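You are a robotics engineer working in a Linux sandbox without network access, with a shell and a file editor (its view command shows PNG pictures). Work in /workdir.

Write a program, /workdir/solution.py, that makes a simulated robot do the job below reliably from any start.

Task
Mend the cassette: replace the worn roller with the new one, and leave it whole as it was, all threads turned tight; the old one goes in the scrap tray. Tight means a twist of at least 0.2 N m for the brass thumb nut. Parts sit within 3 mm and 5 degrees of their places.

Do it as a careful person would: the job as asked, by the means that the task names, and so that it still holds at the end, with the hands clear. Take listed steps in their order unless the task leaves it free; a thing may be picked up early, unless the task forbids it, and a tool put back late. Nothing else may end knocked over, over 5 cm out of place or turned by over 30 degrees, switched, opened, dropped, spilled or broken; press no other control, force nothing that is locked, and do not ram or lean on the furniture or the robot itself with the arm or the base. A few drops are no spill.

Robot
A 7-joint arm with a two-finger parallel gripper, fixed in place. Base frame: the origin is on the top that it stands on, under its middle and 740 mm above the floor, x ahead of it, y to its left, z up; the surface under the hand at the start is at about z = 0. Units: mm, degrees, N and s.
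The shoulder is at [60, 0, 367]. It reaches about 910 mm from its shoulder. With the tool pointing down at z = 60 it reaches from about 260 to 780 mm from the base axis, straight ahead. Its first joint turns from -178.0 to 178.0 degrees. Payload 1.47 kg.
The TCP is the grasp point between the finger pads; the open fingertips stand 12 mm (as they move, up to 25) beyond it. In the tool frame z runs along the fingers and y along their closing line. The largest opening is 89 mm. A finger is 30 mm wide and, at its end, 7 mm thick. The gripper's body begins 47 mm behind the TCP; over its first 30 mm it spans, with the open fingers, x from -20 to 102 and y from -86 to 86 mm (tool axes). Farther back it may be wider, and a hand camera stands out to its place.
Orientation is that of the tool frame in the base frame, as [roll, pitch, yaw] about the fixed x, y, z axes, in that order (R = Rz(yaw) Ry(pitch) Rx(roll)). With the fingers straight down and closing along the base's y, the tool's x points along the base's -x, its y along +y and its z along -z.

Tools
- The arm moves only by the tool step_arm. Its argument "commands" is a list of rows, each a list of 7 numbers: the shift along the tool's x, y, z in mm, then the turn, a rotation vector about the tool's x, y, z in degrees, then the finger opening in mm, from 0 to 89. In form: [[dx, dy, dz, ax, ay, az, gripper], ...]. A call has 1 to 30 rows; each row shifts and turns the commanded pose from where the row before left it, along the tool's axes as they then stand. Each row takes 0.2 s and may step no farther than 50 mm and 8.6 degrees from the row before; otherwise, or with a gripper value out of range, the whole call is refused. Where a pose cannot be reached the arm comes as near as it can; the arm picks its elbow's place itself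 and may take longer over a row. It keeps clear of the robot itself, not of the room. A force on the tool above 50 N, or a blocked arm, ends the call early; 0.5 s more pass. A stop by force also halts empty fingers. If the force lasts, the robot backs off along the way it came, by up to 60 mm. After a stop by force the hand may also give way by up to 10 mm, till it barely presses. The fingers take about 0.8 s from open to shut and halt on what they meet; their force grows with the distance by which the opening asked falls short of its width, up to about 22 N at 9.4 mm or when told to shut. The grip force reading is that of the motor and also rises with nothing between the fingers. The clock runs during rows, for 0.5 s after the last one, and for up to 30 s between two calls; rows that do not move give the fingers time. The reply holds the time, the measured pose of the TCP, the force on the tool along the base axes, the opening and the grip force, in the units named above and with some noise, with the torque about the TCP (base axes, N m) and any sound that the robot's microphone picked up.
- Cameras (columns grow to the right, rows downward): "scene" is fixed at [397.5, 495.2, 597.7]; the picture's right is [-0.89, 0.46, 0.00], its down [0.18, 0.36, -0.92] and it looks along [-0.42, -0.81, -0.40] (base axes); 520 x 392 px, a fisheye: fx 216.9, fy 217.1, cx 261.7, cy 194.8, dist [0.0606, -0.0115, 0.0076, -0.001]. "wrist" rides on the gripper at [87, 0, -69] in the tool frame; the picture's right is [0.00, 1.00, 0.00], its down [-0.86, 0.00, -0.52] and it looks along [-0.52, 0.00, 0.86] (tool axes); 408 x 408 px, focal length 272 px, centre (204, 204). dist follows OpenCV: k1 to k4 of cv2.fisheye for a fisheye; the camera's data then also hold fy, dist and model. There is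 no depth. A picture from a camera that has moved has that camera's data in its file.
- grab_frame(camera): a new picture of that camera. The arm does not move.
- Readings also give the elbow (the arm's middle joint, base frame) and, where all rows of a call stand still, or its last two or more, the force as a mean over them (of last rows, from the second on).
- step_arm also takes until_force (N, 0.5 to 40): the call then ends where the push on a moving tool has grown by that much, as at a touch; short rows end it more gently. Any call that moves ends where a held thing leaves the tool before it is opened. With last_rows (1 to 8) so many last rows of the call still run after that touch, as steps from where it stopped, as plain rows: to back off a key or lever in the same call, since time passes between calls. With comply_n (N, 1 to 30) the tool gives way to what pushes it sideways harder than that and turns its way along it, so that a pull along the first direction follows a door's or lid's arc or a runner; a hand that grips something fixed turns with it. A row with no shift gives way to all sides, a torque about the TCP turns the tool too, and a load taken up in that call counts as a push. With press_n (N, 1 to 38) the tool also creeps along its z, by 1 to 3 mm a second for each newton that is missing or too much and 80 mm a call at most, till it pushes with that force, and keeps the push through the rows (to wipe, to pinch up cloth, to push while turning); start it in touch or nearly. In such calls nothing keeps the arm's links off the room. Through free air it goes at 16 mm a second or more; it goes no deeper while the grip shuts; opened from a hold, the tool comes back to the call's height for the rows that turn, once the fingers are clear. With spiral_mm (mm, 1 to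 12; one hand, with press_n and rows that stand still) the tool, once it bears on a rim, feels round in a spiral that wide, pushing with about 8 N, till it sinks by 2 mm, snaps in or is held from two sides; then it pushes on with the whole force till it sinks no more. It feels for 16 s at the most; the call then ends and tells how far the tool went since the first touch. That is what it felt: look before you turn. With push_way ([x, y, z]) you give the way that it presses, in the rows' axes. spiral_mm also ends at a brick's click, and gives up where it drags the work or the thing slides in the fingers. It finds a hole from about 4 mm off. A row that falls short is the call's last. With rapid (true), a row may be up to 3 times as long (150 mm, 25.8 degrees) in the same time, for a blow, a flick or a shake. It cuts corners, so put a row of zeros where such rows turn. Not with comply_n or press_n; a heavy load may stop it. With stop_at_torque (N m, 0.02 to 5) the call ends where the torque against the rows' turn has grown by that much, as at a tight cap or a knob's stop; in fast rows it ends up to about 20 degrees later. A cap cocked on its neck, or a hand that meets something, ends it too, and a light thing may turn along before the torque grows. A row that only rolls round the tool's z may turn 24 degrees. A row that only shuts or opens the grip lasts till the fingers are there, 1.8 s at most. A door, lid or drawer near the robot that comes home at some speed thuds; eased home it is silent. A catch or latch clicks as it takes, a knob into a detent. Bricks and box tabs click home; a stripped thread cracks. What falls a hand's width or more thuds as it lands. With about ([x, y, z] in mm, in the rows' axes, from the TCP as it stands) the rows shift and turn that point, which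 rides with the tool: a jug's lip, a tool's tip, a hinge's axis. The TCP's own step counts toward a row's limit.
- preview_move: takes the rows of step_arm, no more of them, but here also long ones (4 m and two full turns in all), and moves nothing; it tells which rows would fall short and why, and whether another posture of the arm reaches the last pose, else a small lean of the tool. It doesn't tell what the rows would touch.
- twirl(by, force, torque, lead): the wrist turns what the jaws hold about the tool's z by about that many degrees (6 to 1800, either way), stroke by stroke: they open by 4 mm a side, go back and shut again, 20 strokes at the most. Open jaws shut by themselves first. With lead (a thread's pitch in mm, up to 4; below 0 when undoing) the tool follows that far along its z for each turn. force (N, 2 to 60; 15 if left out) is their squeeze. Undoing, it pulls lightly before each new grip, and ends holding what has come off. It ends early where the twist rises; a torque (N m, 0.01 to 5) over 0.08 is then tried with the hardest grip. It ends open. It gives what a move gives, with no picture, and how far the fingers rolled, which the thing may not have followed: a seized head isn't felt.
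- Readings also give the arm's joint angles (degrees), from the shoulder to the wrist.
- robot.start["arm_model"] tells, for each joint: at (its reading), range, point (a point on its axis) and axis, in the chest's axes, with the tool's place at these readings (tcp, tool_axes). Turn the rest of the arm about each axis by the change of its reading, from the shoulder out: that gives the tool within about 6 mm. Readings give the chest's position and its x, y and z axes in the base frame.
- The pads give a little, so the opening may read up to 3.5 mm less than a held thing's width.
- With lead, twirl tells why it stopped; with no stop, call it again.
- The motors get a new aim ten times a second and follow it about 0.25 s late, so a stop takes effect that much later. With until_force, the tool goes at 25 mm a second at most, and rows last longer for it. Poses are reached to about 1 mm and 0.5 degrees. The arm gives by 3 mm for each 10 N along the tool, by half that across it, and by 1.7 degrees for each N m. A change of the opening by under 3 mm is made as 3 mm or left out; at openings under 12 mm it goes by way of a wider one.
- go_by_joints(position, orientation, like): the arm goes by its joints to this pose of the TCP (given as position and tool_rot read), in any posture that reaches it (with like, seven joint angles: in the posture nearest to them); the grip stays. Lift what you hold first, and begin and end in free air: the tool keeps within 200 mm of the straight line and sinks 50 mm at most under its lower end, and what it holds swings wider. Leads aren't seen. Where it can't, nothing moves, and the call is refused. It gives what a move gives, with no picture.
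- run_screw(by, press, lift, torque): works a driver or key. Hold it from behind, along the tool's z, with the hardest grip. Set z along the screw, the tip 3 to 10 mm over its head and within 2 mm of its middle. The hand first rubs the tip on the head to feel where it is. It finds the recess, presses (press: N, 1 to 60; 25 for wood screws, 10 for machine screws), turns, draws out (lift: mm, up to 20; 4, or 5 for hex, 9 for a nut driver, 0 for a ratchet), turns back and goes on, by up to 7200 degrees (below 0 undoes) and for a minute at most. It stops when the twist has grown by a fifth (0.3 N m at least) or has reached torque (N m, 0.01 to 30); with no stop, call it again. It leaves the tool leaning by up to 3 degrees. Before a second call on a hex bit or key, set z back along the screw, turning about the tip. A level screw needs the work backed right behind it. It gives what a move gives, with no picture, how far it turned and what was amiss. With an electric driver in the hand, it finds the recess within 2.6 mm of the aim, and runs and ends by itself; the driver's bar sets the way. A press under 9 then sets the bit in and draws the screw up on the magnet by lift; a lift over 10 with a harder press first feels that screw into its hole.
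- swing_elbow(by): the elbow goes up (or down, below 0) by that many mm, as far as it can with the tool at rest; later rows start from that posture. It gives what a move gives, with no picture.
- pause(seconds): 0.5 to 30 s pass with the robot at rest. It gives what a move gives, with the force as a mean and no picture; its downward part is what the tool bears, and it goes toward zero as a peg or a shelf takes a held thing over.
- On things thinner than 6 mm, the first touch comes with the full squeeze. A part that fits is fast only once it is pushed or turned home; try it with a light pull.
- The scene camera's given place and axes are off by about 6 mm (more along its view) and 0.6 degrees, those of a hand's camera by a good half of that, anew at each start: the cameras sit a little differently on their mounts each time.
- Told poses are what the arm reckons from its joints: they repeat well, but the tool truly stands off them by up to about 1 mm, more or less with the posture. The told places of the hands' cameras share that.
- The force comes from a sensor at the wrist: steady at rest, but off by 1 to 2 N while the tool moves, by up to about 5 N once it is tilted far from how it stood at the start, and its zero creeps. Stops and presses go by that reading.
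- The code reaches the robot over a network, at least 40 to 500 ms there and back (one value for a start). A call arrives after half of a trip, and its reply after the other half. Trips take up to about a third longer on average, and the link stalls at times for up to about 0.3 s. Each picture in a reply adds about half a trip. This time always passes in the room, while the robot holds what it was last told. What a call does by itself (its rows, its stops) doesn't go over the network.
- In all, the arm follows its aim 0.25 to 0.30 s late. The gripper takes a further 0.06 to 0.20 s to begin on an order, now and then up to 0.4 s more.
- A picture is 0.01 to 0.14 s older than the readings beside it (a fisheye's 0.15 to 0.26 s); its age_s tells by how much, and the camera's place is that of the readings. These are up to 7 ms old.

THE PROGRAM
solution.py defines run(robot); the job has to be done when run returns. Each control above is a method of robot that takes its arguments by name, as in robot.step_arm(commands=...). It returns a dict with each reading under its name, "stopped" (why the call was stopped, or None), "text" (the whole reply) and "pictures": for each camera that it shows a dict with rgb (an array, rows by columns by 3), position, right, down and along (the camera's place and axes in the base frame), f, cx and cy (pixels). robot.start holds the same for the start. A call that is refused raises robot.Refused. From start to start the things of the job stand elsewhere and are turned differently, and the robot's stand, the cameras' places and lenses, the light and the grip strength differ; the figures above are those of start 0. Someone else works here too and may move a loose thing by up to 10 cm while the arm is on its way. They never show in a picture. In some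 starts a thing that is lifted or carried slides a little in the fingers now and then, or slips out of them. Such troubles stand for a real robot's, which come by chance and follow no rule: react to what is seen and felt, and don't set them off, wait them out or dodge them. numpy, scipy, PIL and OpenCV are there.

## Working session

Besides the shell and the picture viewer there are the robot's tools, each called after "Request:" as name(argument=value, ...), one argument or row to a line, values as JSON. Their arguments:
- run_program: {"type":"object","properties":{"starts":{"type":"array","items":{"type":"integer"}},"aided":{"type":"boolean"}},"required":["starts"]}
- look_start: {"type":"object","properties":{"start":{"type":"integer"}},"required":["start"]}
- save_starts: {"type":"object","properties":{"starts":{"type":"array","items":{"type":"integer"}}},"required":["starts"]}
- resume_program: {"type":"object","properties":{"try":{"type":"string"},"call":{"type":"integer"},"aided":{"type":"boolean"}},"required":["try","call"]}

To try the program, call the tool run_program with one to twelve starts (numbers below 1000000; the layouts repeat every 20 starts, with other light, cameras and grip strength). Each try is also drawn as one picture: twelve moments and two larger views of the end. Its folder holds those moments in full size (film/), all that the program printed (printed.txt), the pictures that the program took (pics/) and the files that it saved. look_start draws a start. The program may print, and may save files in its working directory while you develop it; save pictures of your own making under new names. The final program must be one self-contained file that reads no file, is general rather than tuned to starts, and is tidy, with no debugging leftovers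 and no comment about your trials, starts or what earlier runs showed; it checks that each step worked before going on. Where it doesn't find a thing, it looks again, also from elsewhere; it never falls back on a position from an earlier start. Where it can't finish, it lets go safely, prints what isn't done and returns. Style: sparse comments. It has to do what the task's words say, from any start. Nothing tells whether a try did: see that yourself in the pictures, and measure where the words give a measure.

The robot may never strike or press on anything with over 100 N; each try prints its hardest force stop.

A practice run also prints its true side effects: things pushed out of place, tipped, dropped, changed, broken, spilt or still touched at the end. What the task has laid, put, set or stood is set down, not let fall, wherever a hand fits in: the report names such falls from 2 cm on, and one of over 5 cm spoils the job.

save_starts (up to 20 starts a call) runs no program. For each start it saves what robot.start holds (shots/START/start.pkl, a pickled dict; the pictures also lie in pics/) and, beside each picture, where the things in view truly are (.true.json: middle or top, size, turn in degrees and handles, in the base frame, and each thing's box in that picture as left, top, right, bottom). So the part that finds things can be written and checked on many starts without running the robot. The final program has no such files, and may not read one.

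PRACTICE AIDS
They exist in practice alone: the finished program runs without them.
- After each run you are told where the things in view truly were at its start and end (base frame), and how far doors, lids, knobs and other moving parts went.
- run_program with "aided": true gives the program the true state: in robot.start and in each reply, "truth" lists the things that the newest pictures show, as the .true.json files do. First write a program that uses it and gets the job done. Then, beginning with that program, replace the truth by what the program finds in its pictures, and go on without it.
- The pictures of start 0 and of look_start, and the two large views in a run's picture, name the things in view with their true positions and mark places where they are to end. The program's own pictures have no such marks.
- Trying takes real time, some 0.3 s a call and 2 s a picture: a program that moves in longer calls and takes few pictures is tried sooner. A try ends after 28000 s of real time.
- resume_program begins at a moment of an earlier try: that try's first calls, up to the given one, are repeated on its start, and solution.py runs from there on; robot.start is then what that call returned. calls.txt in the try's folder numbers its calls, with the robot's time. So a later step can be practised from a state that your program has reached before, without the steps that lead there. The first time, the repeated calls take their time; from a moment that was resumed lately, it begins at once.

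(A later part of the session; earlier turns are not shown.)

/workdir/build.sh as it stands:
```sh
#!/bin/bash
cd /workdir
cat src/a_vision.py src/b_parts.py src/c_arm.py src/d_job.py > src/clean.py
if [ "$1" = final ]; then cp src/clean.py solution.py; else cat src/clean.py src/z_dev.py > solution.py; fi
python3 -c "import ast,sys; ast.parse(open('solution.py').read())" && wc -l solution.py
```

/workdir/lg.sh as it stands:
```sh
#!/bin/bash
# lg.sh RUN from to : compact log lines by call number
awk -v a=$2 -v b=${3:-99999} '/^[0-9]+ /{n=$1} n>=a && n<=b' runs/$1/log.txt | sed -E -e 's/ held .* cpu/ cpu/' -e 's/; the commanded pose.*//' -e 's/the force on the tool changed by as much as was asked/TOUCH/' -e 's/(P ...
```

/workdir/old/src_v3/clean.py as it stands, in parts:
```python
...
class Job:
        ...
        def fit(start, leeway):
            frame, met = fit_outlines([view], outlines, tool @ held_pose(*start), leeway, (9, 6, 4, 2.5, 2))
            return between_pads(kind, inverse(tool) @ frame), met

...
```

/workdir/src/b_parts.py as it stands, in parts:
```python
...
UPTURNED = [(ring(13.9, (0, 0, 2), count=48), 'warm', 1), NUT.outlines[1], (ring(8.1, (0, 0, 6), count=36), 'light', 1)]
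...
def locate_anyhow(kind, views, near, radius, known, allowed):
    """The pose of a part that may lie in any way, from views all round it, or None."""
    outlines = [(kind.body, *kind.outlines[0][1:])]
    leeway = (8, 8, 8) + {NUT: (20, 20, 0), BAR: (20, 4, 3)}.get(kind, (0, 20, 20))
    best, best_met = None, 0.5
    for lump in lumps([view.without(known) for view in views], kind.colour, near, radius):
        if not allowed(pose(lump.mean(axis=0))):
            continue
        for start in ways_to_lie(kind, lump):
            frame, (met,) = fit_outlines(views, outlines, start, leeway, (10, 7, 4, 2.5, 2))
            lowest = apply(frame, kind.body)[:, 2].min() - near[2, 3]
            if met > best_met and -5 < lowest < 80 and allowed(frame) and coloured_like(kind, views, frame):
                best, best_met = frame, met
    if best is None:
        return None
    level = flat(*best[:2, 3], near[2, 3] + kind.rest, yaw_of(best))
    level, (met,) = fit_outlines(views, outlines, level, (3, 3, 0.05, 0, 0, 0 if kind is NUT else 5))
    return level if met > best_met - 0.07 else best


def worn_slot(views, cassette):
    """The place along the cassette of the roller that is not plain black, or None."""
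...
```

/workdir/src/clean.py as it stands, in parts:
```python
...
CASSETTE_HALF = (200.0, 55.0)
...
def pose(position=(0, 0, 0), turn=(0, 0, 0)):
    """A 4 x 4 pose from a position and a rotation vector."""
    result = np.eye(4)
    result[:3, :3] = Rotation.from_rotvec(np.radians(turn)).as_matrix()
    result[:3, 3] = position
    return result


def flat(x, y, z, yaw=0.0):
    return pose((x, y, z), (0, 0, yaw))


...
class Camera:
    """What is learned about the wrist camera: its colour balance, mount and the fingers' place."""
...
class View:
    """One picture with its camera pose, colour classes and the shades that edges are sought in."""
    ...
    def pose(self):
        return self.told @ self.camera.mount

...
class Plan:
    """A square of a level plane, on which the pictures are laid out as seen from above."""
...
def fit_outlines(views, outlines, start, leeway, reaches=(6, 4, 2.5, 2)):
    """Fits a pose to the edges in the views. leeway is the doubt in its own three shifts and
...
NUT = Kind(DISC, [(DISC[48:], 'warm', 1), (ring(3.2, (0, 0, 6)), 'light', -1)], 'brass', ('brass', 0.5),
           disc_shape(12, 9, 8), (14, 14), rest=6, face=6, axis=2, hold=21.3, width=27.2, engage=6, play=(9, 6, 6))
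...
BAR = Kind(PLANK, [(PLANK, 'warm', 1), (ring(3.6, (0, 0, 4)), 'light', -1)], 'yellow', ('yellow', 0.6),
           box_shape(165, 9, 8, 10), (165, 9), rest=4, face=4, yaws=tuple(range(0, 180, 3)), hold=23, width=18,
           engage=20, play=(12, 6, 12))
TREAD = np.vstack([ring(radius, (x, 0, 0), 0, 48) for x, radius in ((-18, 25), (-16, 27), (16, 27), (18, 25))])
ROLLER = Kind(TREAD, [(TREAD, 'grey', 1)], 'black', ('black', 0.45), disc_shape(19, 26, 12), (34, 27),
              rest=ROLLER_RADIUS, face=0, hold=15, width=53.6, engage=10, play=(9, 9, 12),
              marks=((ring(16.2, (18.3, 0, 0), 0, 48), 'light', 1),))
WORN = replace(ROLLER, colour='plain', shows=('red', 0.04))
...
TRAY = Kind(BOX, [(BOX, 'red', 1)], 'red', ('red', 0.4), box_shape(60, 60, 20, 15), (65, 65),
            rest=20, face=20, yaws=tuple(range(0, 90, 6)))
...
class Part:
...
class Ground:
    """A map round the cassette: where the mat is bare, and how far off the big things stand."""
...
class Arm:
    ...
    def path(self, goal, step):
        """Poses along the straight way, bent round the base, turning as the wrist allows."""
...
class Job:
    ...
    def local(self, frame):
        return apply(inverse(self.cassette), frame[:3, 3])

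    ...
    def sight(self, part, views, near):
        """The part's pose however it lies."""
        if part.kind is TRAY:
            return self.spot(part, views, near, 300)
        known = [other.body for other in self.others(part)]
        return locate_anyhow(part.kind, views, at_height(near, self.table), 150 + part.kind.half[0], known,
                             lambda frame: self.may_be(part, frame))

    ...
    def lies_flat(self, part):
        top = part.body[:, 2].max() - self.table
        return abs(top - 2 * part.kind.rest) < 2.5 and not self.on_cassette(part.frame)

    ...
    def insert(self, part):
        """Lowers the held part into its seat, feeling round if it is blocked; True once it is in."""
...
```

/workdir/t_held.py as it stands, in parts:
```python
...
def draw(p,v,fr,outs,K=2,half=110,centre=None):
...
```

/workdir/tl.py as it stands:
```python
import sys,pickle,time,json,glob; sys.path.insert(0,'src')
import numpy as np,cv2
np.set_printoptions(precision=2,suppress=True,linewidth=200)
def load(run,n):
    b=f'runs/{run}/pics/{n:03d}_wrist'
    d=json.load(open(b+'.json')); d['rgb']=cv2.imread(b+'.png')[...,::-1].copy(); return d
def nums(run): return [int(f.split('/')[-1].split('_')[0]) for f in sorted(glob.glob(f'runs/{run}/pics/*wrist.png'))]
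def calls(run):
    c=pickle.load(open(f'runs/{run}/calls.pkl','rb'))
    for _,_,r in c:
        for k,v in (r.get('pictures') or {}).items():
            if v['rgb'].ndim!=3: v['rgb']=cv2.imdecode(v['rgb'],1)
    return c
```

```bash
cd /workdir && cat > t_sight_collect.py <<'EOF'
from tl import *
from clean import *
import os
data=pickle.load(open('tmp/sights_all.pkl','rb')) if os.path.exists('tmp/sights_all.pkl') else []
have={d['run'] for d in data}
for f in sorted(glob.glob('runs/*/sights.pkl')):
    run=f.split('/')[1]
    if run in have: continue
    S=pickle.load(open(f,'rb'))
    if not S: continue
    c=calls(run)
    pics=[(i,r['pictures']['wrist']) for i,(n,_,r) in enumerate(c) if n=='grab_frame']
    cam=Camera([p for _,p in pics[:4]])
    for s in S:
        if 'room' not in s: continue
        P=[{k:v for k,v in p.items()} for i,p in pics if i<=s['n']][-4:]
        data.append(dict(s,run=run,pics=P,gain=cam.gain,fingers=cam.fingers))
pickle.dump(data,open('tmp/sights_all.pkl','wb')); print(len(data))
EOF
cat > t_sight.py <<'EOF'
from tl import *
from clean import *
from multiprocessing import Pool
KINDS={'thumb nut':NUT,'keeper bar':BAR,'worn roller':WORN,'new roller':ROLLER,'tray':TRAY}
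def job_of(s):
    job=Job.__new__(Job); job.cassette=s['cassette']; job.slot=s['slot']
    cam=Camera.__new__(Camera); cam.gain=s['gain']; cam.fingers=s['fingers']; cam.mount=s['mount']
    g=Ground.__new__(Ground); g.plan=Plan(s['cassette'],650,5.0); g.room=s['room'].astype(np.float32); job.ground=g
    g.from_cassette=np.maximum(np.abs(g.plan.x)-CASSETTE_HALF[0],np.abs(g.plan.y)-CASSETTE_HALF[1])
    part=Part(s['name'],KINDS[s['name']])
    job.parts=[Part(n,KINDS[n],f) for n,f in s['others']]+[part]
    return job,part,[View(p,cam) for p in s['pics']]
def one(k):
    s=D[k]; job,part,views=job_of(s); t=time.process_time()
    r=job.sight(part,views,s['near']); t=time.process_time()-t
    T=s['truth']; out='%3d %s %d %s '%(k,s['run'],s['n'],s['name'][-6:])
    if r is not None and T: T=[min(T,key=lambda t:np.linalg.norm(r[:3,3]-t['centre']))]
    out+=' '.join('%s tilt %s'%(job.local(pose(t['centre'])).round(),t['tilt']) for t in T)
    if r is None: return out+' -> None'
    tilt=np.degrees(np.arccos(np.clip(r[2,2],-1,1))) if part.kind.body is not TREAD else np.degrees(np.arcsin(abs(r[2,0])))
    part.frame=r
    return out+' -> err %s tilt %.0f %s cpu %.1f'%((r[:3,3]-T[0]['centre']).round(1) if T else job.local(r).round(),tilt,'FLAT' if job.lies_flat(part) else '',t)
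D=pickle.load(open('tmp/sights_all.pkl','rb'))
if __name__=='__main__':
    ks=[k for k,s in enumerate(D) if sys.argv[1] in s['name'] and (len(sys.argv)<3 or any(a in s['run'] for a in sys.argv[2:]))]
    with Pool(4) as p:
        for k,l in zip(ks,p.map(one,ks)):
            if D[k]['truth'] or 'None' not in l: print(l)
EOF
./build.sh; nproc; python3 t_sight_collect.py && python3 t_sight.py nut
```

```text
1569 solution.py
2
98
 20 018_start5 81 mb nut [ 0. 31. 70.] tilt 0 -> err [-0.6 -0.6  4.6] tilt 33  cpu 0.6
 21 018_start5 103 mb nut [ 0. 31. 70.] tilt 0 -> err [ 0.4 -0.2  5.6] tilt 31  cpu 0.5
 22 018_start5 128 mb nut [ 34. 175.   6.] tilt 180 -> err [-0.4 -0.8  0.5] tilt 0 FLAT cpu 0.5
 23 018_start5 148 mb nut [ 36. 181.   6.] tilt 180 -> err [ 0.3 -0.2 -0.3] tilt 14 FLAT cpu 0.4
 24 018_start5 501 mb nut [ 907.  105. -726.] tilt 90 -> None
 25 018_start5 511 mb nut [ 907.  105. -726.] tilt 90 -> None
 26 018_start5 522 mb nut [ 907.  105. -726.] tilt 90 -> None
 27 018_start5 532 mb nut [ 907.  105. -726.] tilt 90 -> None
 28 018_start5 542 mb nut [ 907.  105. -726.] tilt 90 -> None
 29 018_start5 552 mb nut [ 907.  105. -726.] tilt 90 -> None
 30 018_start5 562 mb nut [ 907.  105. -726.] tilt 90 -> None
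 31 018_start5 572 mb nut [ 907.  105. -726.] tilt 90 -> None
 32 018_start5 582 mb nut [ 907.  105. -726.] tilt 90 -> None
 33 018_start5 592 mb nut [ 907.  105. -726.] tilt 90 -> None
 34 018_start6 312 mb nut  -> err [  16. -192.    6.] tilt 0 FLAT cpu 0.5
 35 018_start6 439 mb nut  -> err [  88. -243.    6.] tilt 0 FLAT cpu 0.5
 36 020_start5 340 mb nut [160. 160.   6.] tilt 180 -> err [-0.3  0.1  0.5] tilt 0 FLAT cpu 0.5
 37 020_start5 391 mb nut [134. 185.   6.] tilt 180 -> err [ 0.3 -0.5 -0.1] tilt 13 FLAT cpu 0.5
 38 020_start6 85 mb nut [  8. -88.  14.] tilt 90 -> err [ 0.1 -0.6 -1.1] tilt 84  cpu 0.2
 39 020_start6 143 mb nut  -> err [ 111. -127.    6.] tilt 0 FLAT cpu 0.4
 41 020_start6 451 mb nut [  90. -227.   13.] tilt 90 -> err [-1.2  0.2 -1.3] tilt 85  cpu 0.5
 42 020_start6 473 mb nut [  69. -222.    6.] tilt 180 -> err [ 0.9 -0.3  0.6] tilt 25  cpu 0.5
 44 022_start1 83 mb nut [ 11. 193.   6.] tilt 0 -> err [-0.3 -0.4  5.1] tilt 31  cpu 0.2
 45 022_start1 93 mb nut [ 11. 193.   6.] tilt 0 -> err [ 0.1 -0.4  4.6] tilt 33  cpu 0.5
 46 022_start1 369 mb nut [ -5. 116.   6.] tilt 0 -> err [ 0.3 -0.5  4.1] tilt 32  cpu 0.2
 48 022_start3 328 mb nut  -> err [-26.  94.   6.] tilt 27  cpu 0.5
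 49 022_start4 84 mb nut [  8. 161.   5.] tilt 0 -> err [-0.6  0.1  3.1] tilt 33  cpu 0.2
 50 022_start4 93 mb nut [  8. 161.   5.] tilt 0 -> err [-0.2  0.1  3.7] tilt 30  cpu 0.4
 51 022_start4 151 mb nut [19.  5. 13.] tilt 180 -> err [-0.8  0.4 -0.1] tilt 43  cpu 0.4
 52 022_start4 161 mb nut [19.  5. 13.] tilt 180 -> err [-1.   0.5  0.8] tilt 28  cpu 0.4
 53 022_start4 180 mb nut [12.  5. 13.] tilt 180 -> err [-0.3 -0.7  1.6] tilt 142  cpu 0.5
 54 022_start4 198 mb nut [12.  5. 13.] tilt 180 -> err [-0.7 -0.4  1.4] tilt 31  cpu 0.3
 55 022_start4 217 mb nut  -> err [ 7.  0. 14.] tilt 30  cpu 0.7
 56 022_start4 235 mb nut [-0. -1. 13.] tilt 180 -> err [-1.  -0.1  1.5] tilt 24  cpu 0.6
 57 022_start4 253 mb nut [-0. -1. 13.] tilt 180 -> err [-1.  -0.3  1.9] tilt 27  cpu 0.5
 58 022_start4 271 mb nut [ 7. -1. 13.] tilt 180 -> err [-0.5  0.3  1.2] tilt 27  cpu 0.5
 59 022_start4 289 mb nut  -> err [-0. -1. 15.] tilt 32  cpu 0.5
 71 022_start7 80 mb nut [ 0. 32. 70.] tilt 0 -> err [-0.3 -0.2  4. ] tilt 33  cpu 0.5
 72 022_start7 139 mb nut [ 76. 162.   6.] tilt 0 -> err [-0.5  0.5  4.5] tilt 29  cpu 0.2
 73 022_start7 149 mb nut [ 76. 162.   6.] tilt 0 -> err [ 0.4 -0.   4.3] tilt 33  cpu 0.4
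 74 022_start7 166 mb nut [ 76. 162.   6.] tilt 0 -> err [0.3 0.5 4. ] tilt 32  cpu 0.5
```

```bash
cd /workdir && cat > t_sdraw.py <<'EOF'
from t_sight import *
from t_held import draw
rows=[]
for k in map(int,sys.argv[1:]):
    s=D[k]; job,part,views=job_of(s); r=job.sight(part,views,s['near'])
    if r is None: r=pose(s['truth'][0]['centre'])
    outs=[(part.kind.body,*part.kind.outlines[0][1:])]
    half=30 if part.kind is NUT else 60
    rows.append(np.hstack([np.hstack([draw(p,v,r,o,K=150//(2*half) if half==30 else 1,half=half) for o in ([],outs)]) for p,v in zip(s['pics'],views)]))
im=np.vstack(rows); cv2.imwrite('tmp/m.png',cv2.resize(im,None,fx=1.5,fy=1.5))
EOF
python3 t_sdraw.py 44 49 51 42 38 20
```

```text
(no output)
```

View /workdir/tmp/m.png

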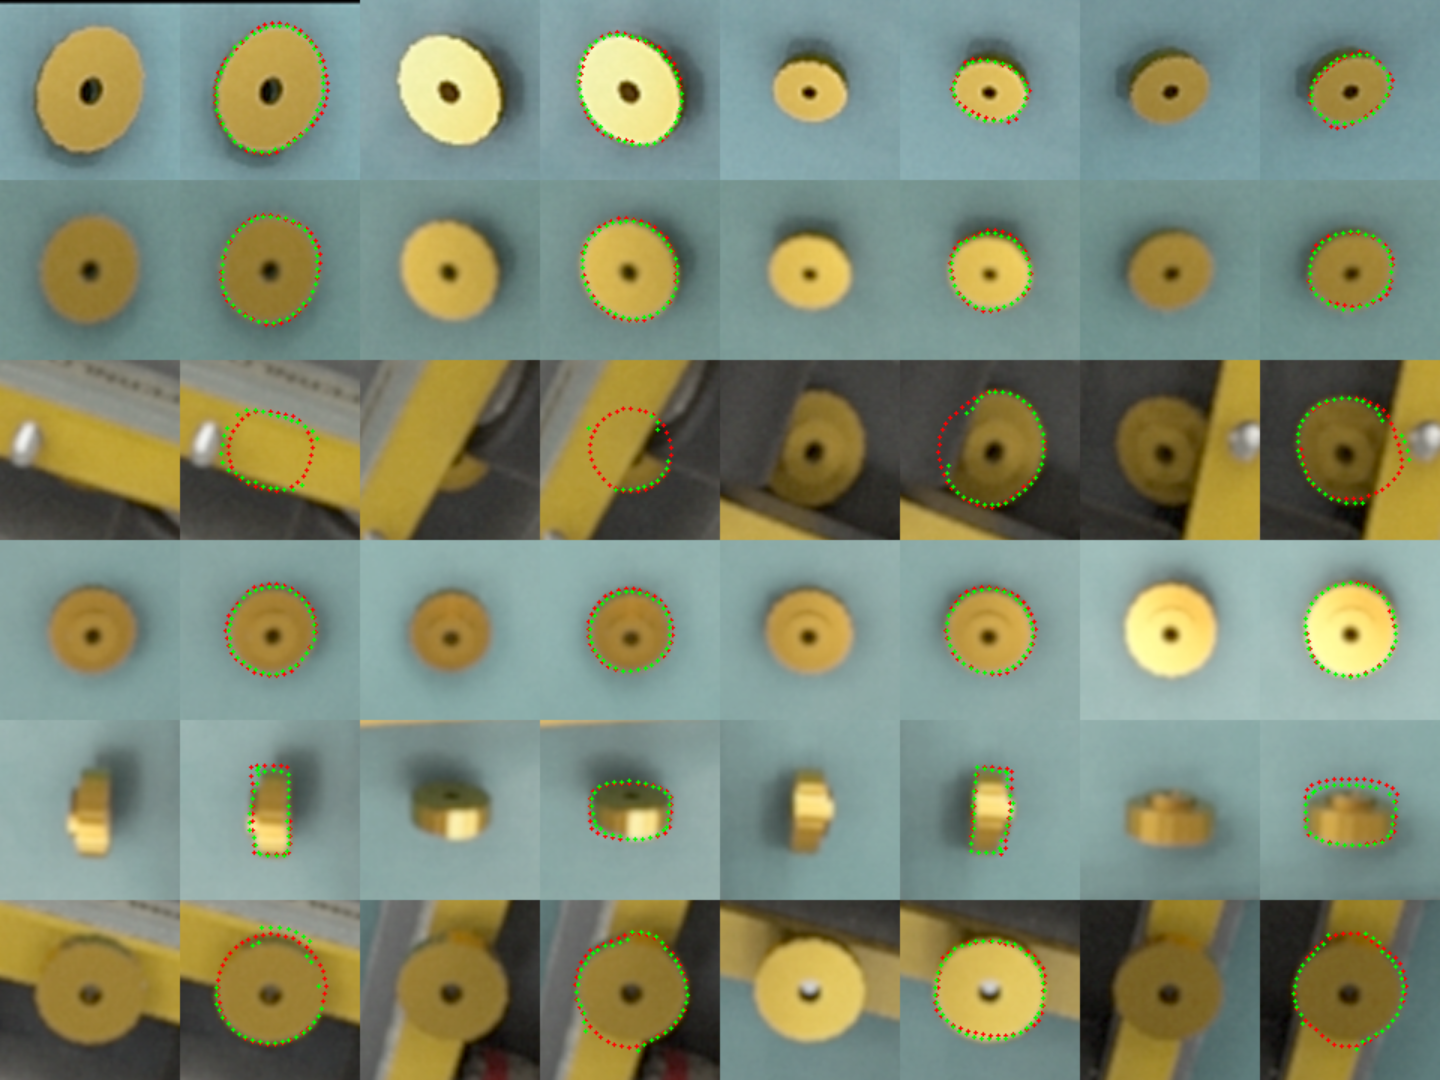

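```bash
cd /workdir && W=175 ./lg.sh 022_start4 161 305 | grep -v "look_around\|grip<\|## sight"
```

```text
SIGHT 161 thumb nut truth [([19.0, 5.0, 13.0], 48, 180)] err [-1.0, 0.5, 0.8]
163 t293 untwist<travel<drag 0 [323.1, 408.8, 200.8] [179.8, 0.0, -163.0] F [-0.2, 0.1, 0.0] M 0.01 w 0.0 19.8 j [54, 12, 2, 123, 0, 43, -139] 
164 t294 go<travel<drag 3 [323.4, 410.1, 200.2] [-179.9, 0.1, -179.8] F [-0.1, 0.3, 0.0] M 0.0 w 0.0 20.4 j [56, 13, 1, 122, 0, 44, -122] 
165 t295 go<travel<drag 2 [322.9, 409.0, 122.6] [-179.8, 0.0, -179.7] F [0.0, 0.1, -0.2] M 0.02 w 0.0 20.1 j [55, 22, 2, 124, -1, 32, -121] 
166 t298 feel<drag 13 [322.7, 409.3, 59.9] [-179.8, 0.0, -179.7] F [0.0, 0.3, 0.1] M 0.01 w 0.0 20.1 j [56, 32, 0, 123, -1, 24, -121] 
167 t301 feel<drag 9 [322.9, 409.7, 44.6] [-179.9, 0.0, -179.7] F [-0.2, 0.1, 0.4] M 0.02 w 0.0 20.2 j [56, 34, 1, 123, -1, 22, -121] stopped in row 9: TOUCH
168 t303 drag 8 [323.2, 398.7, 44.2] [179.7, 0.2, -179.7] F [-0.4, 1.7, 3.9] M 0.01 w 0.0 22.7 j [55, 33, 1, 125, -1, 20, -122] 
169 t304 go<rise<drag 2 [322.8, 396.5, 119.8] [179.9, 0.1, -179.7] F [-0.1, 0.2, -0.1] M 0.01 w 0.0 20.2 j [53, 21, 2, 127, -2, 30, -122] 
  ## drag (thumb nut) -> None cpu 0.2
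SIGHT 180 thumb nut truth [([12.0, 5.0, 13.0], 48, 180)] err [-0.3, -0.7, 1.6]
182 t317 untwist<travel<close_on 0 [323.8, 397.5, 199.9] [179.8, -0.1, -81.8] F [0.0, 0.3, 0.0] M 0.01 w 39.5 0.1 j [55, 11, 0, 125, 0, 43, 138] 
183 t318 go<travel<close_on 4 [323.5, 401.3, 200.0] [179.8, -0.2, -52.5] F [0.1, 0.4, -0.1] M 0.01 w 39.5 0.0 j [52, 12, 4, 124, -1, 43, 110] 
184 t319 go<travel<close_on 2 [323.7, 401.2, 122.8] [179.9, -0.1, -53.0] F [0.0, 0.5, -0.1] M 0.01 w 39.5 0.1 j [53, 21, 3, 126, -2, 32, 111] 
185 t322 feel<close_on 15 [324.0, 401.4, 94.3] [179.8, -0.1, -53.0] F [0.0, 0.6, 0.2] M 0.01 w 39.5 0.1 j [53, 26, 3, 125, -2, 28, 111] stopped in row 8: TOUCH
186 t322 go<close_on 1 [323.9, 401.4, 95.4] [179.9, -0.1, -53.0] F [0.2, 0.4, 0.1] M 0.01 w 39.5 0.0 j [53, 25, 3, 126, -3, 28, 111] 
187 t323 go<rise<close_on 1 [323.4, 401.1, 122.7] [179.9, -0.1, -53.0] F [-0.1, 0.4, 0.1] M 0.0 w 39.5 0.1 j [53, 21, 3, 126, -2, 32, 111] 
  ## close_on (thumb nut) -> False cpu 0.0
SIGHT 198 thumb nut truth [([12.0, 5.0, 13.0], 48, 180)] err [-0.7, -0.4, 1.4]
200 t336 untwist<travel<drag 0 [324.3, 401.3, 200.3] [179.8, -0.2, -163.2] F [0.1, 0.5, -0.1] M 0.02 w 0.0 18.6 j [53, 12, 2, 124, 0, 43, -140] 
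201 t337 go<travel<drag 3 [323.2, 401.4, 200.4] [-179.9, -0.1, -180.0] F [0.0, 0.3, 0.0] M 0.02 w 0.0 18.5 j [55, 12, 1, 124, 0, 43, -122] 
202 t338 go<travel<drag 2 [323.7, 402.3, 123.0] [-179.9, 0.2, -179.9] F [-0.3, 0.3, 0.0] M 0.01 w 0.0 18.5 j [54, 21, 2, 126, -1, 31, -121] 
203 t342 feel<drag 13 [323.1, 401.8, 62.2] [-179.9, 0.2, -179.9] F [-0.1, 0.3, 0.0] M 0.02 w 0.0 18.1 j [56, 30, 0, 125, -1, 23, -122] 
204 t345 feel<drag 10 [323.3, 402.1, 44.5] [-179.9, 0.2, -179.9] F [0.0, 0.1, 0.5] M 0.02 w 0.0 21.9 j [55, 33, 0, 124, -1, 21, -121] stopped in row 10: TOUCH
205 t347 drag 8 [331.5, 393.7, 44.4] [179.9, 0.0, -179.8] F [-2.3, 0.5, 5.8] M 0.02 w 0.0 22.0 j [53, 33, 1, 125, -1, 21, -123] 
206 t348 go<rise<drag 2 [332.2, 392.5, 121.5] [-180.0, 0.2, -179.9] F [-0.1, 0.3, -0.1] M 0.0 w 0.0 18.7 j [52, 21, 2, 127, -2, 31, -123] 
  ## drag (thumb nut) -> None cpu 0.2
SIGHT 217 thumb nut truth [] err []
219 t362 untwist<travel<drag 0 [332.1, 393.7, 199.2] [-179.7, 0.2, -83.2] F [0.0, 0.3, -0.1] M 0.01 w 0.0 18.1 j [56, 11, -1, 125, 0, 42, 138] 
220 t365 go<travel<drag 12 [328.9, 396.9, 200.6] [-179.9, 0.2, 0.3] F [0.0, 0.4, 0.2] M 0.02 w 0.0 17.8 j [47, 12, 8, 124, -2, 43, 57] 
221 t366 go<travel<drag 2 [329.3, 397.1, 123.0] [179.9, 0.1, 0.2] F [0.1, 0.2, 0.1] M 0.01 w 0.0 18.5 j [48, 21, 7, 126, -4, 32, 59] 
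222 t369 feel<drag 13 [328.6, 396.9, 61.8] [179.9, 0.1, 0.2] F [0.0, 0.0, 0.2] M 0.02 w 0.0 18.1 j [49, 31, 5, 125, -7, 24, 60] 
223 t372 feel<drag 10 [328.9, 396.6, 44.7] [179.9, 0.1, 0.2] F [-0.1, 0.1, 0.7] M 0.01 w 0.0 22.0 j [50, 33, 5, 124, -7, 21, 61] stopped in row 10: TOUCH
224 t374 drag 8 [328.7, 385.3, 44.5] [-180.0, 0.1, 0.2] F [-0.2, 1.3, 4.7] M 0.02 w 0.0 22.1 j [49, 32, 5, 126, -7, 20, 60] 
225 t375 go<rise<drag 2 [328.9, 384.0, 120.5] [179.9, 0.1, 0.2] F [0.0, -0.1, 0.0] M 0.01 w 0.0 19.0 j [47, 20, 7, 128, -5, 30, 58] 
  ## drag (thumb nut) -> None cpu 0.2
SIGHT 235 thumb nut truth [([-0.0, -1.0, 13.0], 49, 180)] err [-1.0, -0.1, 1.5]
237 t387 untwist<travel<close_on 0 [328.9, 384.7, 199.7] [-179.9, 0.2, -165.8] F [0.0, 0.1, -0.1] M 0.02 w 39.1 0.0 j [52, 10, 2, 127, 0, 42, -138] 
238 t394 go<travel<close_on 29 [329.3, 389.9, 200.2] [-179.8, 0.3, -21.8] F [0.0, 0.2, -0.1] M 0.02 w 39.1 0.1 j [71, 11, -16, 126, 5, 43, 73] 
239 t395 go<travel<close_on 2 [329.3, 390.3, 122.2] [179.9, 0.2, -21.8] F [0.3, 0.0, 0.0] M 0.01 w 39.1 0.1 j [71, 22, -16, 127, 11, 32, 68] 
240 t397 feel<close_on 15 [329.5, 390.6, 82.2] [179.9, 0.1, -21.7] F [0.0, 0.3, 0.3] M 0.01 w 39.1 0.2 j [69, 28, -13, 126, 14, 26, 66] stopped in row 11: TOUCH
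241 t398 go<close_on 1 [328.7, 389.9, 83.2] [179.8, 0.1, -21.7] F [-0.1, 0.1, 0.0] M 0.02 w 39.1 0.0 j [70, 27, -13, 127, 14, 26, 66] 
242 t399 go<rise<close_on 1 [328.9, 389.5, 122.5] [179.9, 0.1, -21.8] F [0.2, 0.3, 0.2] M 0.01 w 39.1 0.1 j [71, 21, -15, 127, 11, 32, 69] 
  ## close_on (thumb nut) -> False cpu 0.0
SIGHT 253 thumb nut truth [([-0.0, -1.0, 13.0], 49, 180)] err [-1.0, -0.3, 1.9]
255 t411 go<travel<drag 2 [329.1, 390.3, 200.3] [-179.9, 0.1, 179.9] F [-0.1, 0.2, -0.1] M 0.01 w 0.0 20.2 j [51, 11, 3, 125, -1, 43, -123] 
256 t412 go<travel<drag 2 [329.1, 389.7, 122.6] [-179.8, 0.0, 180.0] F [0.3, 0.2, 0.2] M 0.02 w 0.0 20.0 j [54, 20, 1, 127, 0, 31, -123] 
257 t416 feel<drag 13 [328.9, 389.7, 61.4] [-179.9, 0.1, 180.0] F [0.3, 0.2, 0.3] M 0.02 w 0.0 20.2 j [53, 30, 1, 126, -2, 23, -123] 
258 t418 feel<drag 9 [328.9, 389.9, 44.5] [-179.9, 0.1, 180.0] F [0.1, 0.2, 0.4] M 0.01 w 0.0 22.2 j [53, 33, 1, 126, -2, 20, -122] stopped in row 9: TOUCH
259 t421 drag 8 [329.3, 401.5, 44.5] [-179.8, 0.1, 180.0] F [0.1, -1.3, 4.2] M 0.0 w 0.0 21.5 j [54, 34, 1, 123, -2, 22, -121] 
260 t422 go<rise<drag 2 [328.5, 401.4, 121.0] [180.0, 0.1, 180.0] F [0.2, 0.1, 0.0] M 0.01 w 0.0 20.4 j [52, 22, 3, 125, -2, 31, -121] 
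  ## drag (thumb nut) -> None cpu 0.2
SIGHT 271 thumb nut truth [([7.0, -1.0, 13.0], 49, 180)] err [-0.5, 0.3, 1.2]
273 t436 untwist<travel<drag 0 [329.6, 401.5, 200.1] [179.8, 0.5, -82.4] F [-0.2, 0.4, 0.1] M 0.02 w 0.0 20.4 j [56, 12, 0, 124, 1, 43, 137] 
274 t439 go<travel<drag 12 [329.3, 397.7, 200.1] [179.8, -0.2, 0.3] F [0.0, 0.4, -0.1] M 0.01 w 0.0 20.9 j [47, 12, 8, 124, -2, 43, 57] 
275 t440 go<travel<drag 2 [329.8, 397.9, 122.7] [179.9, -0.1, 0.2] F [-0.2, 0.8, -0.1] M 0.01 w 0.0 20.6 j [48, 22, 7, 126, -5, 32, 59] 
276 t443 feel<drag 13 [330.2, 397.5, 60.2] [179.9, -0.1, 0.2] F [0.1, 0.3, 0.0] M 0.02 w 0.0 20.6 j [49, 31, 5, 125, -7, 23, 61] 
277 t446 feel<drag 9 [329.9, 397.6, 44.4] [179.9, -0.1, 0.2] F [0.1, 0.6, 0.2] M 0.02 w 0.0 21.9 j [50, 34, 5, 124, -8, 21, 61] stopped in row 9: TOUCH
278 t448 drag 8 [330.1, 386.3, 44.2] [180.0, -0.1, 0.2] F [-1.0, 1.4, 4.4] M 0.01 w 0.0 22.3 j [49, 33, 5, 126, -8, 20, 60] 
279 t449 go<rise<drag 2 [329.8, 385.0, 121.0] [179.9, -0.2, 0.2] F [0.0, 0.4, -0.1] M 0.02 w 0.0 20.3 j [47, 20, 7, 128, -5, 30, 58] 
  ## drag (thumb nut) -> None cpu 0.2
SIGHT 289 thumb nut truth [] err []
291 t461 untwist<travel<close_on 0 [329.4, 385.1, 199.9] [179.9, 0.0, -165.9] F [0.0, 0.4, 0.0] M 0.02 w 32.3 0.1 j [52, 10, 2, 126, 0, 42, -138] 
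292 t462 go<travel<close_on 2 [330.8, 389.6, 200.2] [179.9, 0.0, 179.9] F [0.2, 0.4, 0.0] M 0.02 w 32.3 0.0 j [53, 11, 2, 125, 0, 42, -124] 
293 t463 go<travel<close_on 2 [329.3, 390.3, 123.1] [179.9, -0.1, -179.9] F [0.2, 0.7, 0.2] M 0.01 w 32.3 0.0 j [52, 21, 2, 127, -1, 31, -123] 
294 t467 feel<close_on 15 [329.5, 389.8, 48.9] [179.9, 0.0, -179.9] F [-0.1, 0.2, 0.0] M 0.02 w 32.3 0.0 j [54, 32, 1, 126, -1, 21, -123] 
295 t469 feel<close_on 6 [329.6, 389.9, 37.3] [179.9, 0.0, -179.9] F [0.1, 1.5, 1.1] M 0.01 w 32.3 0.0 j [54, 34, 1, 125, -1, 19, -123] 
  ## close_on (thumb nut) -> True cpu 0.0
297 t471 feel<lift 4 [329.4, 389.6, 47.1] [179.9, 0.0, -179.9] F [0.1, 0.6, -0.5] M 0.01 w 27.0 28.2 j [54, 32, 1, 126, -1, 21, -123] 
298 t473 go<rise<lift 3 [328.9, 389.2, 115.9] [179.9, 0.0, -179.9] F [0.2, 0.4, -0.3] M 0.01 w 27.0 27.7 j [52, 21, 2, 128, -1, 30, -123] 
  ## lift (thumb nut) -> True cpu 0.0
  ## free_place (thumb nut) -> <[204.1 449.9   6.6] y90.1> cpu 0.0
  ## measure_held (thumb nut) -> False cpu 0.0
299 t475 go<travel<park 6 [214.5, 450.0, 116.2] [-179.9, -31.9, -179.7] F [0.3, 0.2, -0.2] M 0.04 w 27.0 27.8 j [44, 33, 16, 111, 22, 54, -136] 
  ## measure_held (thumb nut) -> False cpu 0.0
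300 t478 feel<lower<park 13 [214.9, 450.5, 51.2] [-179.9, -31.8, -179.7] F [0.3, 0.1, -0.3] M 0.03 w 27.0 27.7 j [46, 42, 15, 109, 22, 48, -139] 
301 t481 feel<lower<park 25 [215.6, 450.1, 32.2] [-179.9, -31.8, -179.7] F [0.1, 0.0, 0.5] M 0.05 w 27.0 28.0 j [46, 45, 15, 108, 22, 46, -139] stopped in row 15: TOUCH
303 t484 go<rise<let_go<lower<park 3 [215.4, 449.5, 122.1] [-179.9, -31.7, -179.7] F [0.2, 0.2, 0.0] M 0.05 w 38.0 0.1 j [44, 32, 17, 112, 21, 55, -135] 
  ## lower (thumb nut) -> True cpu 0.0
  ## attempt (thumb nut) -> True cpu 5.9
305 t488 go<travel<close_on 13 [298.3, 389.9, 123.2] [180.0, -0.2, 90.3] F [0.0, 0.5, 0.0] M 0.02 w 30.0 0.1 j [68, 18, -10, 131, 6, 29, -36] 
```

```bash
cd /workdir && grep -hE "stopped in row" runs/02*/log.txt | sed -E 's/.*stopped in row [0-9]+: //' | cut -c1-70 | sort | uniq -c; grep -nE "force on the tool (rose|exc|went|was|pass|reach)" runs/022_start7/log.txt | cut -c1-300; python3 - <<'EOF'
import json,glob
S=set()
for f in sorted(glob.glob('/workdir/shots/*/pics/*scene.true.json')+glob.glob('/workdir/shots/*/*scene.true.json')):
    d=json.load(open(f)); 
    T=d if isinstance(d,list) else d.get('things',d)
    for t in T:
        S.add((t['name'],tuple(t.get('size',[]))))
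for s in sorted(S): print(s)
EOF
```

```text
    268 the force on the tool changed by as much as was asked; the commanded p
      1 the force on the tool passed its limit at 81 N (the readings are from 
      7 the held thing left the tool; the commanded pose is now the measured o
     15 the torque grew by the amount asked; the commanded pose is now the mea
('brass thumb nut', (28.0, 28.0, 12.0))
('keeper bar', (330.0, 18.0, 8.0))
('leaflet', (420.0, 193.0, 265.0))
('roller', (54.0, 68.0, 54.0))
('roller stand', (60.0, 84.0, 40.0))
('scrap tray', (122.0, 122.0))
('scrap tray', (130.0, 130.0, 40.0))
('worn roller', (54.0, 68.0, 54.0))
```

```bash
cd /workdir && grep -n "force stop\|limit" runs/022_start7/calls.txt | head -5; awk '/^[0-9]+ t/{ if (match($0,/F \[[^]]*\]/)) {s=substr($0,RSTART+3,RLENGTH-4); split(s,a,","); m=sqrt(a[1]^2+a[2]^2+a[3]^2); if (m>14) print m, substr($0,1,200)} }' runs/022_start7/log.txt | head; tail -3 runs/022_start7/calls.txt | cut -c1-300; python3 - <<'EOF'
import sys; sys.path.insert(0,'/workdir')
from tl import *
c=calls('022_start7')
for i,(n,k,r) in enumerate(c):
    if 'force' in r['text'] and ('limit' in r['text'] or '50' in (r.get('stopped') or '')): print(i,n,r['text'][:500])
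EOF
```

```text
415 698.0 s step_arm
416 699.3 s step_arm
417 700.8 s step_arm
```

```bash
cd /workdir && mkdir -p old/src_v4 && cp src/*.py old/src_v4/ && python3 - <<'EOF'
import re
def sub(path,old,new):
    s=open(path).read(); assert s.count(old)==1,(path,old,s.count(old)); open(path,'w').write(s.replace(old,new))
sub('src/b_parts.py',"""    if best is None:
        return None
    level = flat(""","""    if best is None:
        return None
    if kind is NUT:
        level, met = max((fit_outlines(views, face, flat(*best[:3, 3]), (3, 3, 5, 0, 0, 0))
                          for face in (NUT.outlines, UPTURNED[:2])), key=lambda fit: fit[1].sum())
        print(met, best_met)
        return level if met.min() > 0.7 * best_met else best
    level = flat(""")
EOF
./build.sh; python3 t_sight.py nut | grep -v None | head -90
```

```text
1574 solution.py
[0.79 0.94] 0.6850828729281768
[0.78 0.92] 0.6648351648351648
[1. 1.] 0.782312925170068
[0.99 1.  ] 0.9178082191780822
[0.75 0.77] 0.875
[0.8  0.97] 0.625
[0.99 1.  ] 0.8741258741258742
[1. 1.] 0.9256756756756757
 20 018_start5 81 mb nut [ 0. 31. 70.] tilt 0 -> err [ 0.  -0.3  1.2] tilt 0  cpu 0.6
 21 018_start5 103 mb nut [ 0. 31. 70.] tilt 0 -> err [-0.1 -0.3  1.2] tilt 0  cpu 0.5
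 22 018_start5 128 mb nut [ 34. 175.   6.] tilt 180 -> err [-0.4 -0.9  0.5] tilt 0 FLAT cpu 0.5
 23 018_start5 148 mb nut [ 36. 181.   6.] tilt 180 -> err [ 0.3 -0.1  0.1] tilt 0 FLAT cpu 0.5
 34 018_start6 312 mb nut  -> err [  16. -192.    5.] tilt 0 FLAT cpu 0.5
 35 018_start6 439 mb nut  -> err [  88. -243.    6.] tilt 0 FLAT cpu 0.5
 36 020_start5 340 mb nut [160. 160.   6.] tilt 180 -> err [-0.2 -0.1 -0.1] tilt 0 FLAT cpu 0.5
 37 020_start5 391 mb nut [134. 185.   6.] tilt 180 -> err [ 0.3 -0.7  0.6] tilt 0 FLAT cpu 0.5
 38 020_start6 85 mb nut [  8. -88.  14.] tilt 90 -> err [ 0.1 -0.6 -1.1] tilt 84  cpu 0.3
 39 020_start6 143 mb nut  -> err [ 110. -127.    8.] tilt 0 FLAT cpu 0.4
 41 020_start6 451 mb nut [  90. -227.   13.] tilt 90 -> err [-1.2  0.2 -1.3] tilt 85  cpu 0.5
 42 020_start6 473 mb nut [  69. -222.    6.] tilt 180 -> err [ 0.7 -0.2  0.4] tilt 0 FLAT cpu 0.5
 44 022_start1 83 mb nut [ 11. 193.   6.] tilt 0 -> err [ 0.1 -0.6  0.9] tilt 0 FLAT cpu 0.2
 45 022_start1 93 mb nut [ 11. 193.   6.] tilt 0 -> err [-0.1 -0.5  0.7] tilt 0 FLAT cpu 0.5
 46 022_start1 369 mb nut [ -5. 116.   6.] tilt 0 -> err [ 0.1 -0.3  0.4] tilt 0 FLAT cpu 0.2
 48 022_start3 328 mb nut  -> err [-25.  94.   6.] tilt 0 FLAT cpu 0.4
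 49 022_start4 84 mb nut [  8. 161.   5.] tilt 0 -> err [-0.3 -0.2 -0.2] tilt 0 FLAT cpu 0.3
 50 022_start4 93 mb nut [  8. 161.   5.] tilt 0 -> err [-0.1  0.1 -0.7] tilt 0 FLAT cpu 0.4
 51 022_start4 151 mb nut [19.  5. 13.] tilt 180 -> err [-0.4  0.1  1.3] tilt 0  cpu 0.4
 52 022_start4 161 mb nut [19.  5. 13.] tilt 180 -> err [-0.6  0.3 -1.7] tilt 0  cpu 0.4
 53 022_start4 180 mb nut [12.  5. 13.] tilt 180 -> err [-0.1 -0.7  1.6] tilt 0  cpu 0.5
 54 022_start4 198 mb nut [12.  5. 13.] tilt 180 -> err [-0.1 -0.7  1.7] tilt 0  cpu 0.4
 55 022_start4 217 mb nut  -> err [ 7.  0. 12.] tilt 0  cpu 0.7
 56 022_start4 235 mb nut [-0. -1. 13.] tilt 180 -> err [-0.9 -0.4 -1. ] tilt 0  cpu 0.6
 57 022_start4 253 mb nut [-0. -1. 13.] tilt 180 -> err [-0.9 -0.4 -1.1] tilt 0  cpu 0.5
 58 022_start4 271 mb nut [ 7. -1. 13.] tilt 180 -> err [-0.5  0.3 -1.3] tilt 0  cpu 0.5
 59 022_start4 289 mb nut  -> err [-1. -1. 12.] tilt 0  cpu 0.5
 71 022_start7 80 mb nut [ 0. 32. 70.] tilt 0 -> err [ 0.4 -0.2  0.6] tilt 0  cpu 0.5
 72 022_start7 139 mb nut [ 76. 162.   6.] tilt 0 -> err [0.1 0.2 0.3] tilt 0 FLAT cpu 0.2
 73 022_start7 149 mb nut [ 76. 162.   6.] tilt 0 -> err [0.4 0.  0.2] tilt 0 FLAT cpu 0.5
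 74 022_start7 166 mb nut [ 76. 162.   6.] tilt 0 -> err [0.2 0.2 0.2] tilt 0 FLAT cpu 0.5
```

```bash
cd /workdir && python3 t_sight.py nut | grep '^\[' | sort | awk '{printf "%s | ", substr($0,1,18)}'; python3 - <<'EOF'
import re
def sub(path,old,new):
    s=open(path).read(); assert s.count(old)==1,(path,old,s.count(old)); open(path,'w').write(s.replace(old,new))
sub('src/b_parts.py',"        print(met, best_met)\n","")
EOF
./build.sh;  python3 t_sight.py bar; python3 t_sight.py roller
```

```text
[0.46 0.25] 0.7196 | [0.54 0.52] 0.5483 | [0.57 0.16] 0.7404 | [0.74 0.83] 0.74 | [0.75 0.77] 0.875 | [0.75 0.84] 0.8758 | [0.78 0.92] 0.6648 | [0.79 0.81] 0.9333 | [0.79 0.94] 0.6850 | [0.8  0.86] 0.8947 | [0.8  0.91] 0.8954 | [0.8  0.97] 0.625 | [0.8 1. ] 0.946308 | [0.82 0.86] 0.9019 | [0.82 0.88] 0.8145 | [0.84 0.84] 0.8322 | [0.93 0.94] 0.9602 | [0.93 1.  ] 0.9932 | [0.97 0.97] 0.8831 | [0.97 1.  ] 0.9383 | [0.99 0.92] 1.0 | [0.99 1.  ] 0.8741 | [0.99 1.  ] 0.9178 | [0.99 1.  ] 0.9383 | [0.99 1.  ] 0.9452 | [0.99 1.  ] 0.9517 | [1.   0.95] 0.8424 | [1.   0.97] 0.7945 | [1. 1.] 0.78231292 | [1. 1.] 0.92567567 | [1. 1.] 0.92666666 | 1573 solution.py
 12 016_start6 141 er bar  -> err [  1. -81.   4.] tilt 0 FLAT cpu 0.4
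 13 016_start6 158 er bar  -> err [ -2. -81.   6.] tilt 32  cpu 0.4
 14 016_start6 175 er bar  -> err [  1. -82.   4.] tilt 0 FLAT cpu 0.4
 15 016_start6 192 er bar  -> err [  0. -82.   6.] tilt 14  cpu 0.4
 16 016_start6 209 er bar  -> err [  1. -82.   4.] tilt 0 FLAT cpu 0.4
 17 016_start6 226 er bar  -> err [  2. -82.   6.] tilt 31  cpu 0.4
 18 016_start6 243 er bar  -> err [  0. -82.   6.] tilt 14  cpu 0.4
 19 016_start6 260 er bar  -> err [  1. -82.   6.] tilt 14  cpu 0.4
 40 020_start6 310 er bar [   2. -180.    4.] tilt 0 -> err [0.3 0.2 0.5] tilt 0 FLAT cpu 0.9
 43 021_start12 263 er bar [75. 68. 47.] tilt 164 -> err [ 0.2 -0.4  1.2] tilt 163  cpu 0.6
 47 022_start3 134 er bar [-1. 82.  4.] tilt 0 -> err [ 0.9 -0.5  0.4] tilt 0 FLAT cpu 0.4
 60 022_start4 340 er bar [  1. -25.  58.] tilt 90 -> err [-1.2 -1.3  2.6] tilt 87  cpu 0.4
 61 022_start4 350 er bar [  1. -25.  58.] tilt 90 -> err [-0.6  0.6  1.2] tilt 89  cpu 0.4
 62 022_start4 369 er bar [  1. -26.  58.] tilt 90 -> err [-0.4  1.1  1.6] tilt 92  cpu 0.4
 63 022_start4 389 er bar [  1. -26.  58.] tilt 90 -> err [-0.1  0.7  1.4] tilt 87  cpu 0.4
 64 022_start4 406 er bar [  1. -26.  58.] tilt 90 -> err [-0.7  1.   1.6] tilt 90  cpu 0.4
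 65 022_start4 425 er bar [  1. -26.  58.] tilt 90 -> err [-0.3  0.3  1.6] tilt 93  cpu 0.4
 66 022_start4 445 er bar [  1. -26.  58.] tilt 90 -> err [-0.4  0.8  1.6] tilt 88  cpu 0.4
 67 022_start4 462 er bar [  1. -26.  58.] tilt 90 -> err [-0.8  1.3  2. ] tilt 91  cpu 0.4
 68 022_start4 481 er bar [  1. -26.  58.] tilt 90 -> err [-0.5  0.5  1.5] tilt 92  cpu 0.4
 69 022_start4 502 er bar [  1. -26.  58.] tilt 90 -> err [-0.4 -0.   1.5] tilt 92  cpu 0.4
 70 022_start4 519 er bar [  1. -26.  58.] tilt 90 -> err [-1.   1.4  2.3] tilt 93  cpu 0.4
 75 022_start7 202 er bar [20. 95.  4.] tilt 0 -> err [ 0.8 -0.3  0.4] tilt 0 FLAT cpu 0.4
 76 022_start7 237 er bar [ -1. -24.  59.] tilt 90 -> err [ 0.7 -0.7  0.6] tilt 91  cpu 0.4
 77 022_start7 255 er bar [ -1. -25.  59.] tilt 90 -> err [ 0.3 -0.2  0.7] tilt 89  cpu 0.4
 78 022_start7 273 er bar [ -1. -25.  59.] tilt 90 -> err [ 0.5 -0.3  0.9] tilt 89  cpu 0.4
 79 022_start7 291 er bar [ -1. -25.  59.] tilt 90 -> err [ 0.1 -0.4  0.7] tilt 90  cpu 0.4
 80 022_start7 310 er bar [ -1. -25.  59.] tilt 90 -> err [ 0.5 -0.7  0.5] tilt 89  cpu 0.4
 81 022_start7 329 er bar [ -1. -25.  59.] tilt 90 -> err [ 0.5 -0.9  0.8] tilt 89  cpu 0.4
 82 022_start7 347 er bar [ -2. -25.  59.] tilt 90 -> err [0.3 0.3 0.9] tilt 91  cpu 0.4
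 83 022_start7 366 er bar [ -2. -25.  59.] tilt 90 -> err [ 0.3 -0.5  0.2] tilt 91  cpu 0.4
 84 022_start7 385 er bar [ -2. -25.  59.] tilt 90 -> err [ 0.4 -0.2  0.4] tilt 89  cpu 0.4
 85 022_start7 403 er bar [ -2. -25.  59.] tilt 90 -> err [-0.1  0.   0.7] tilt 92  cpu 0.4
```

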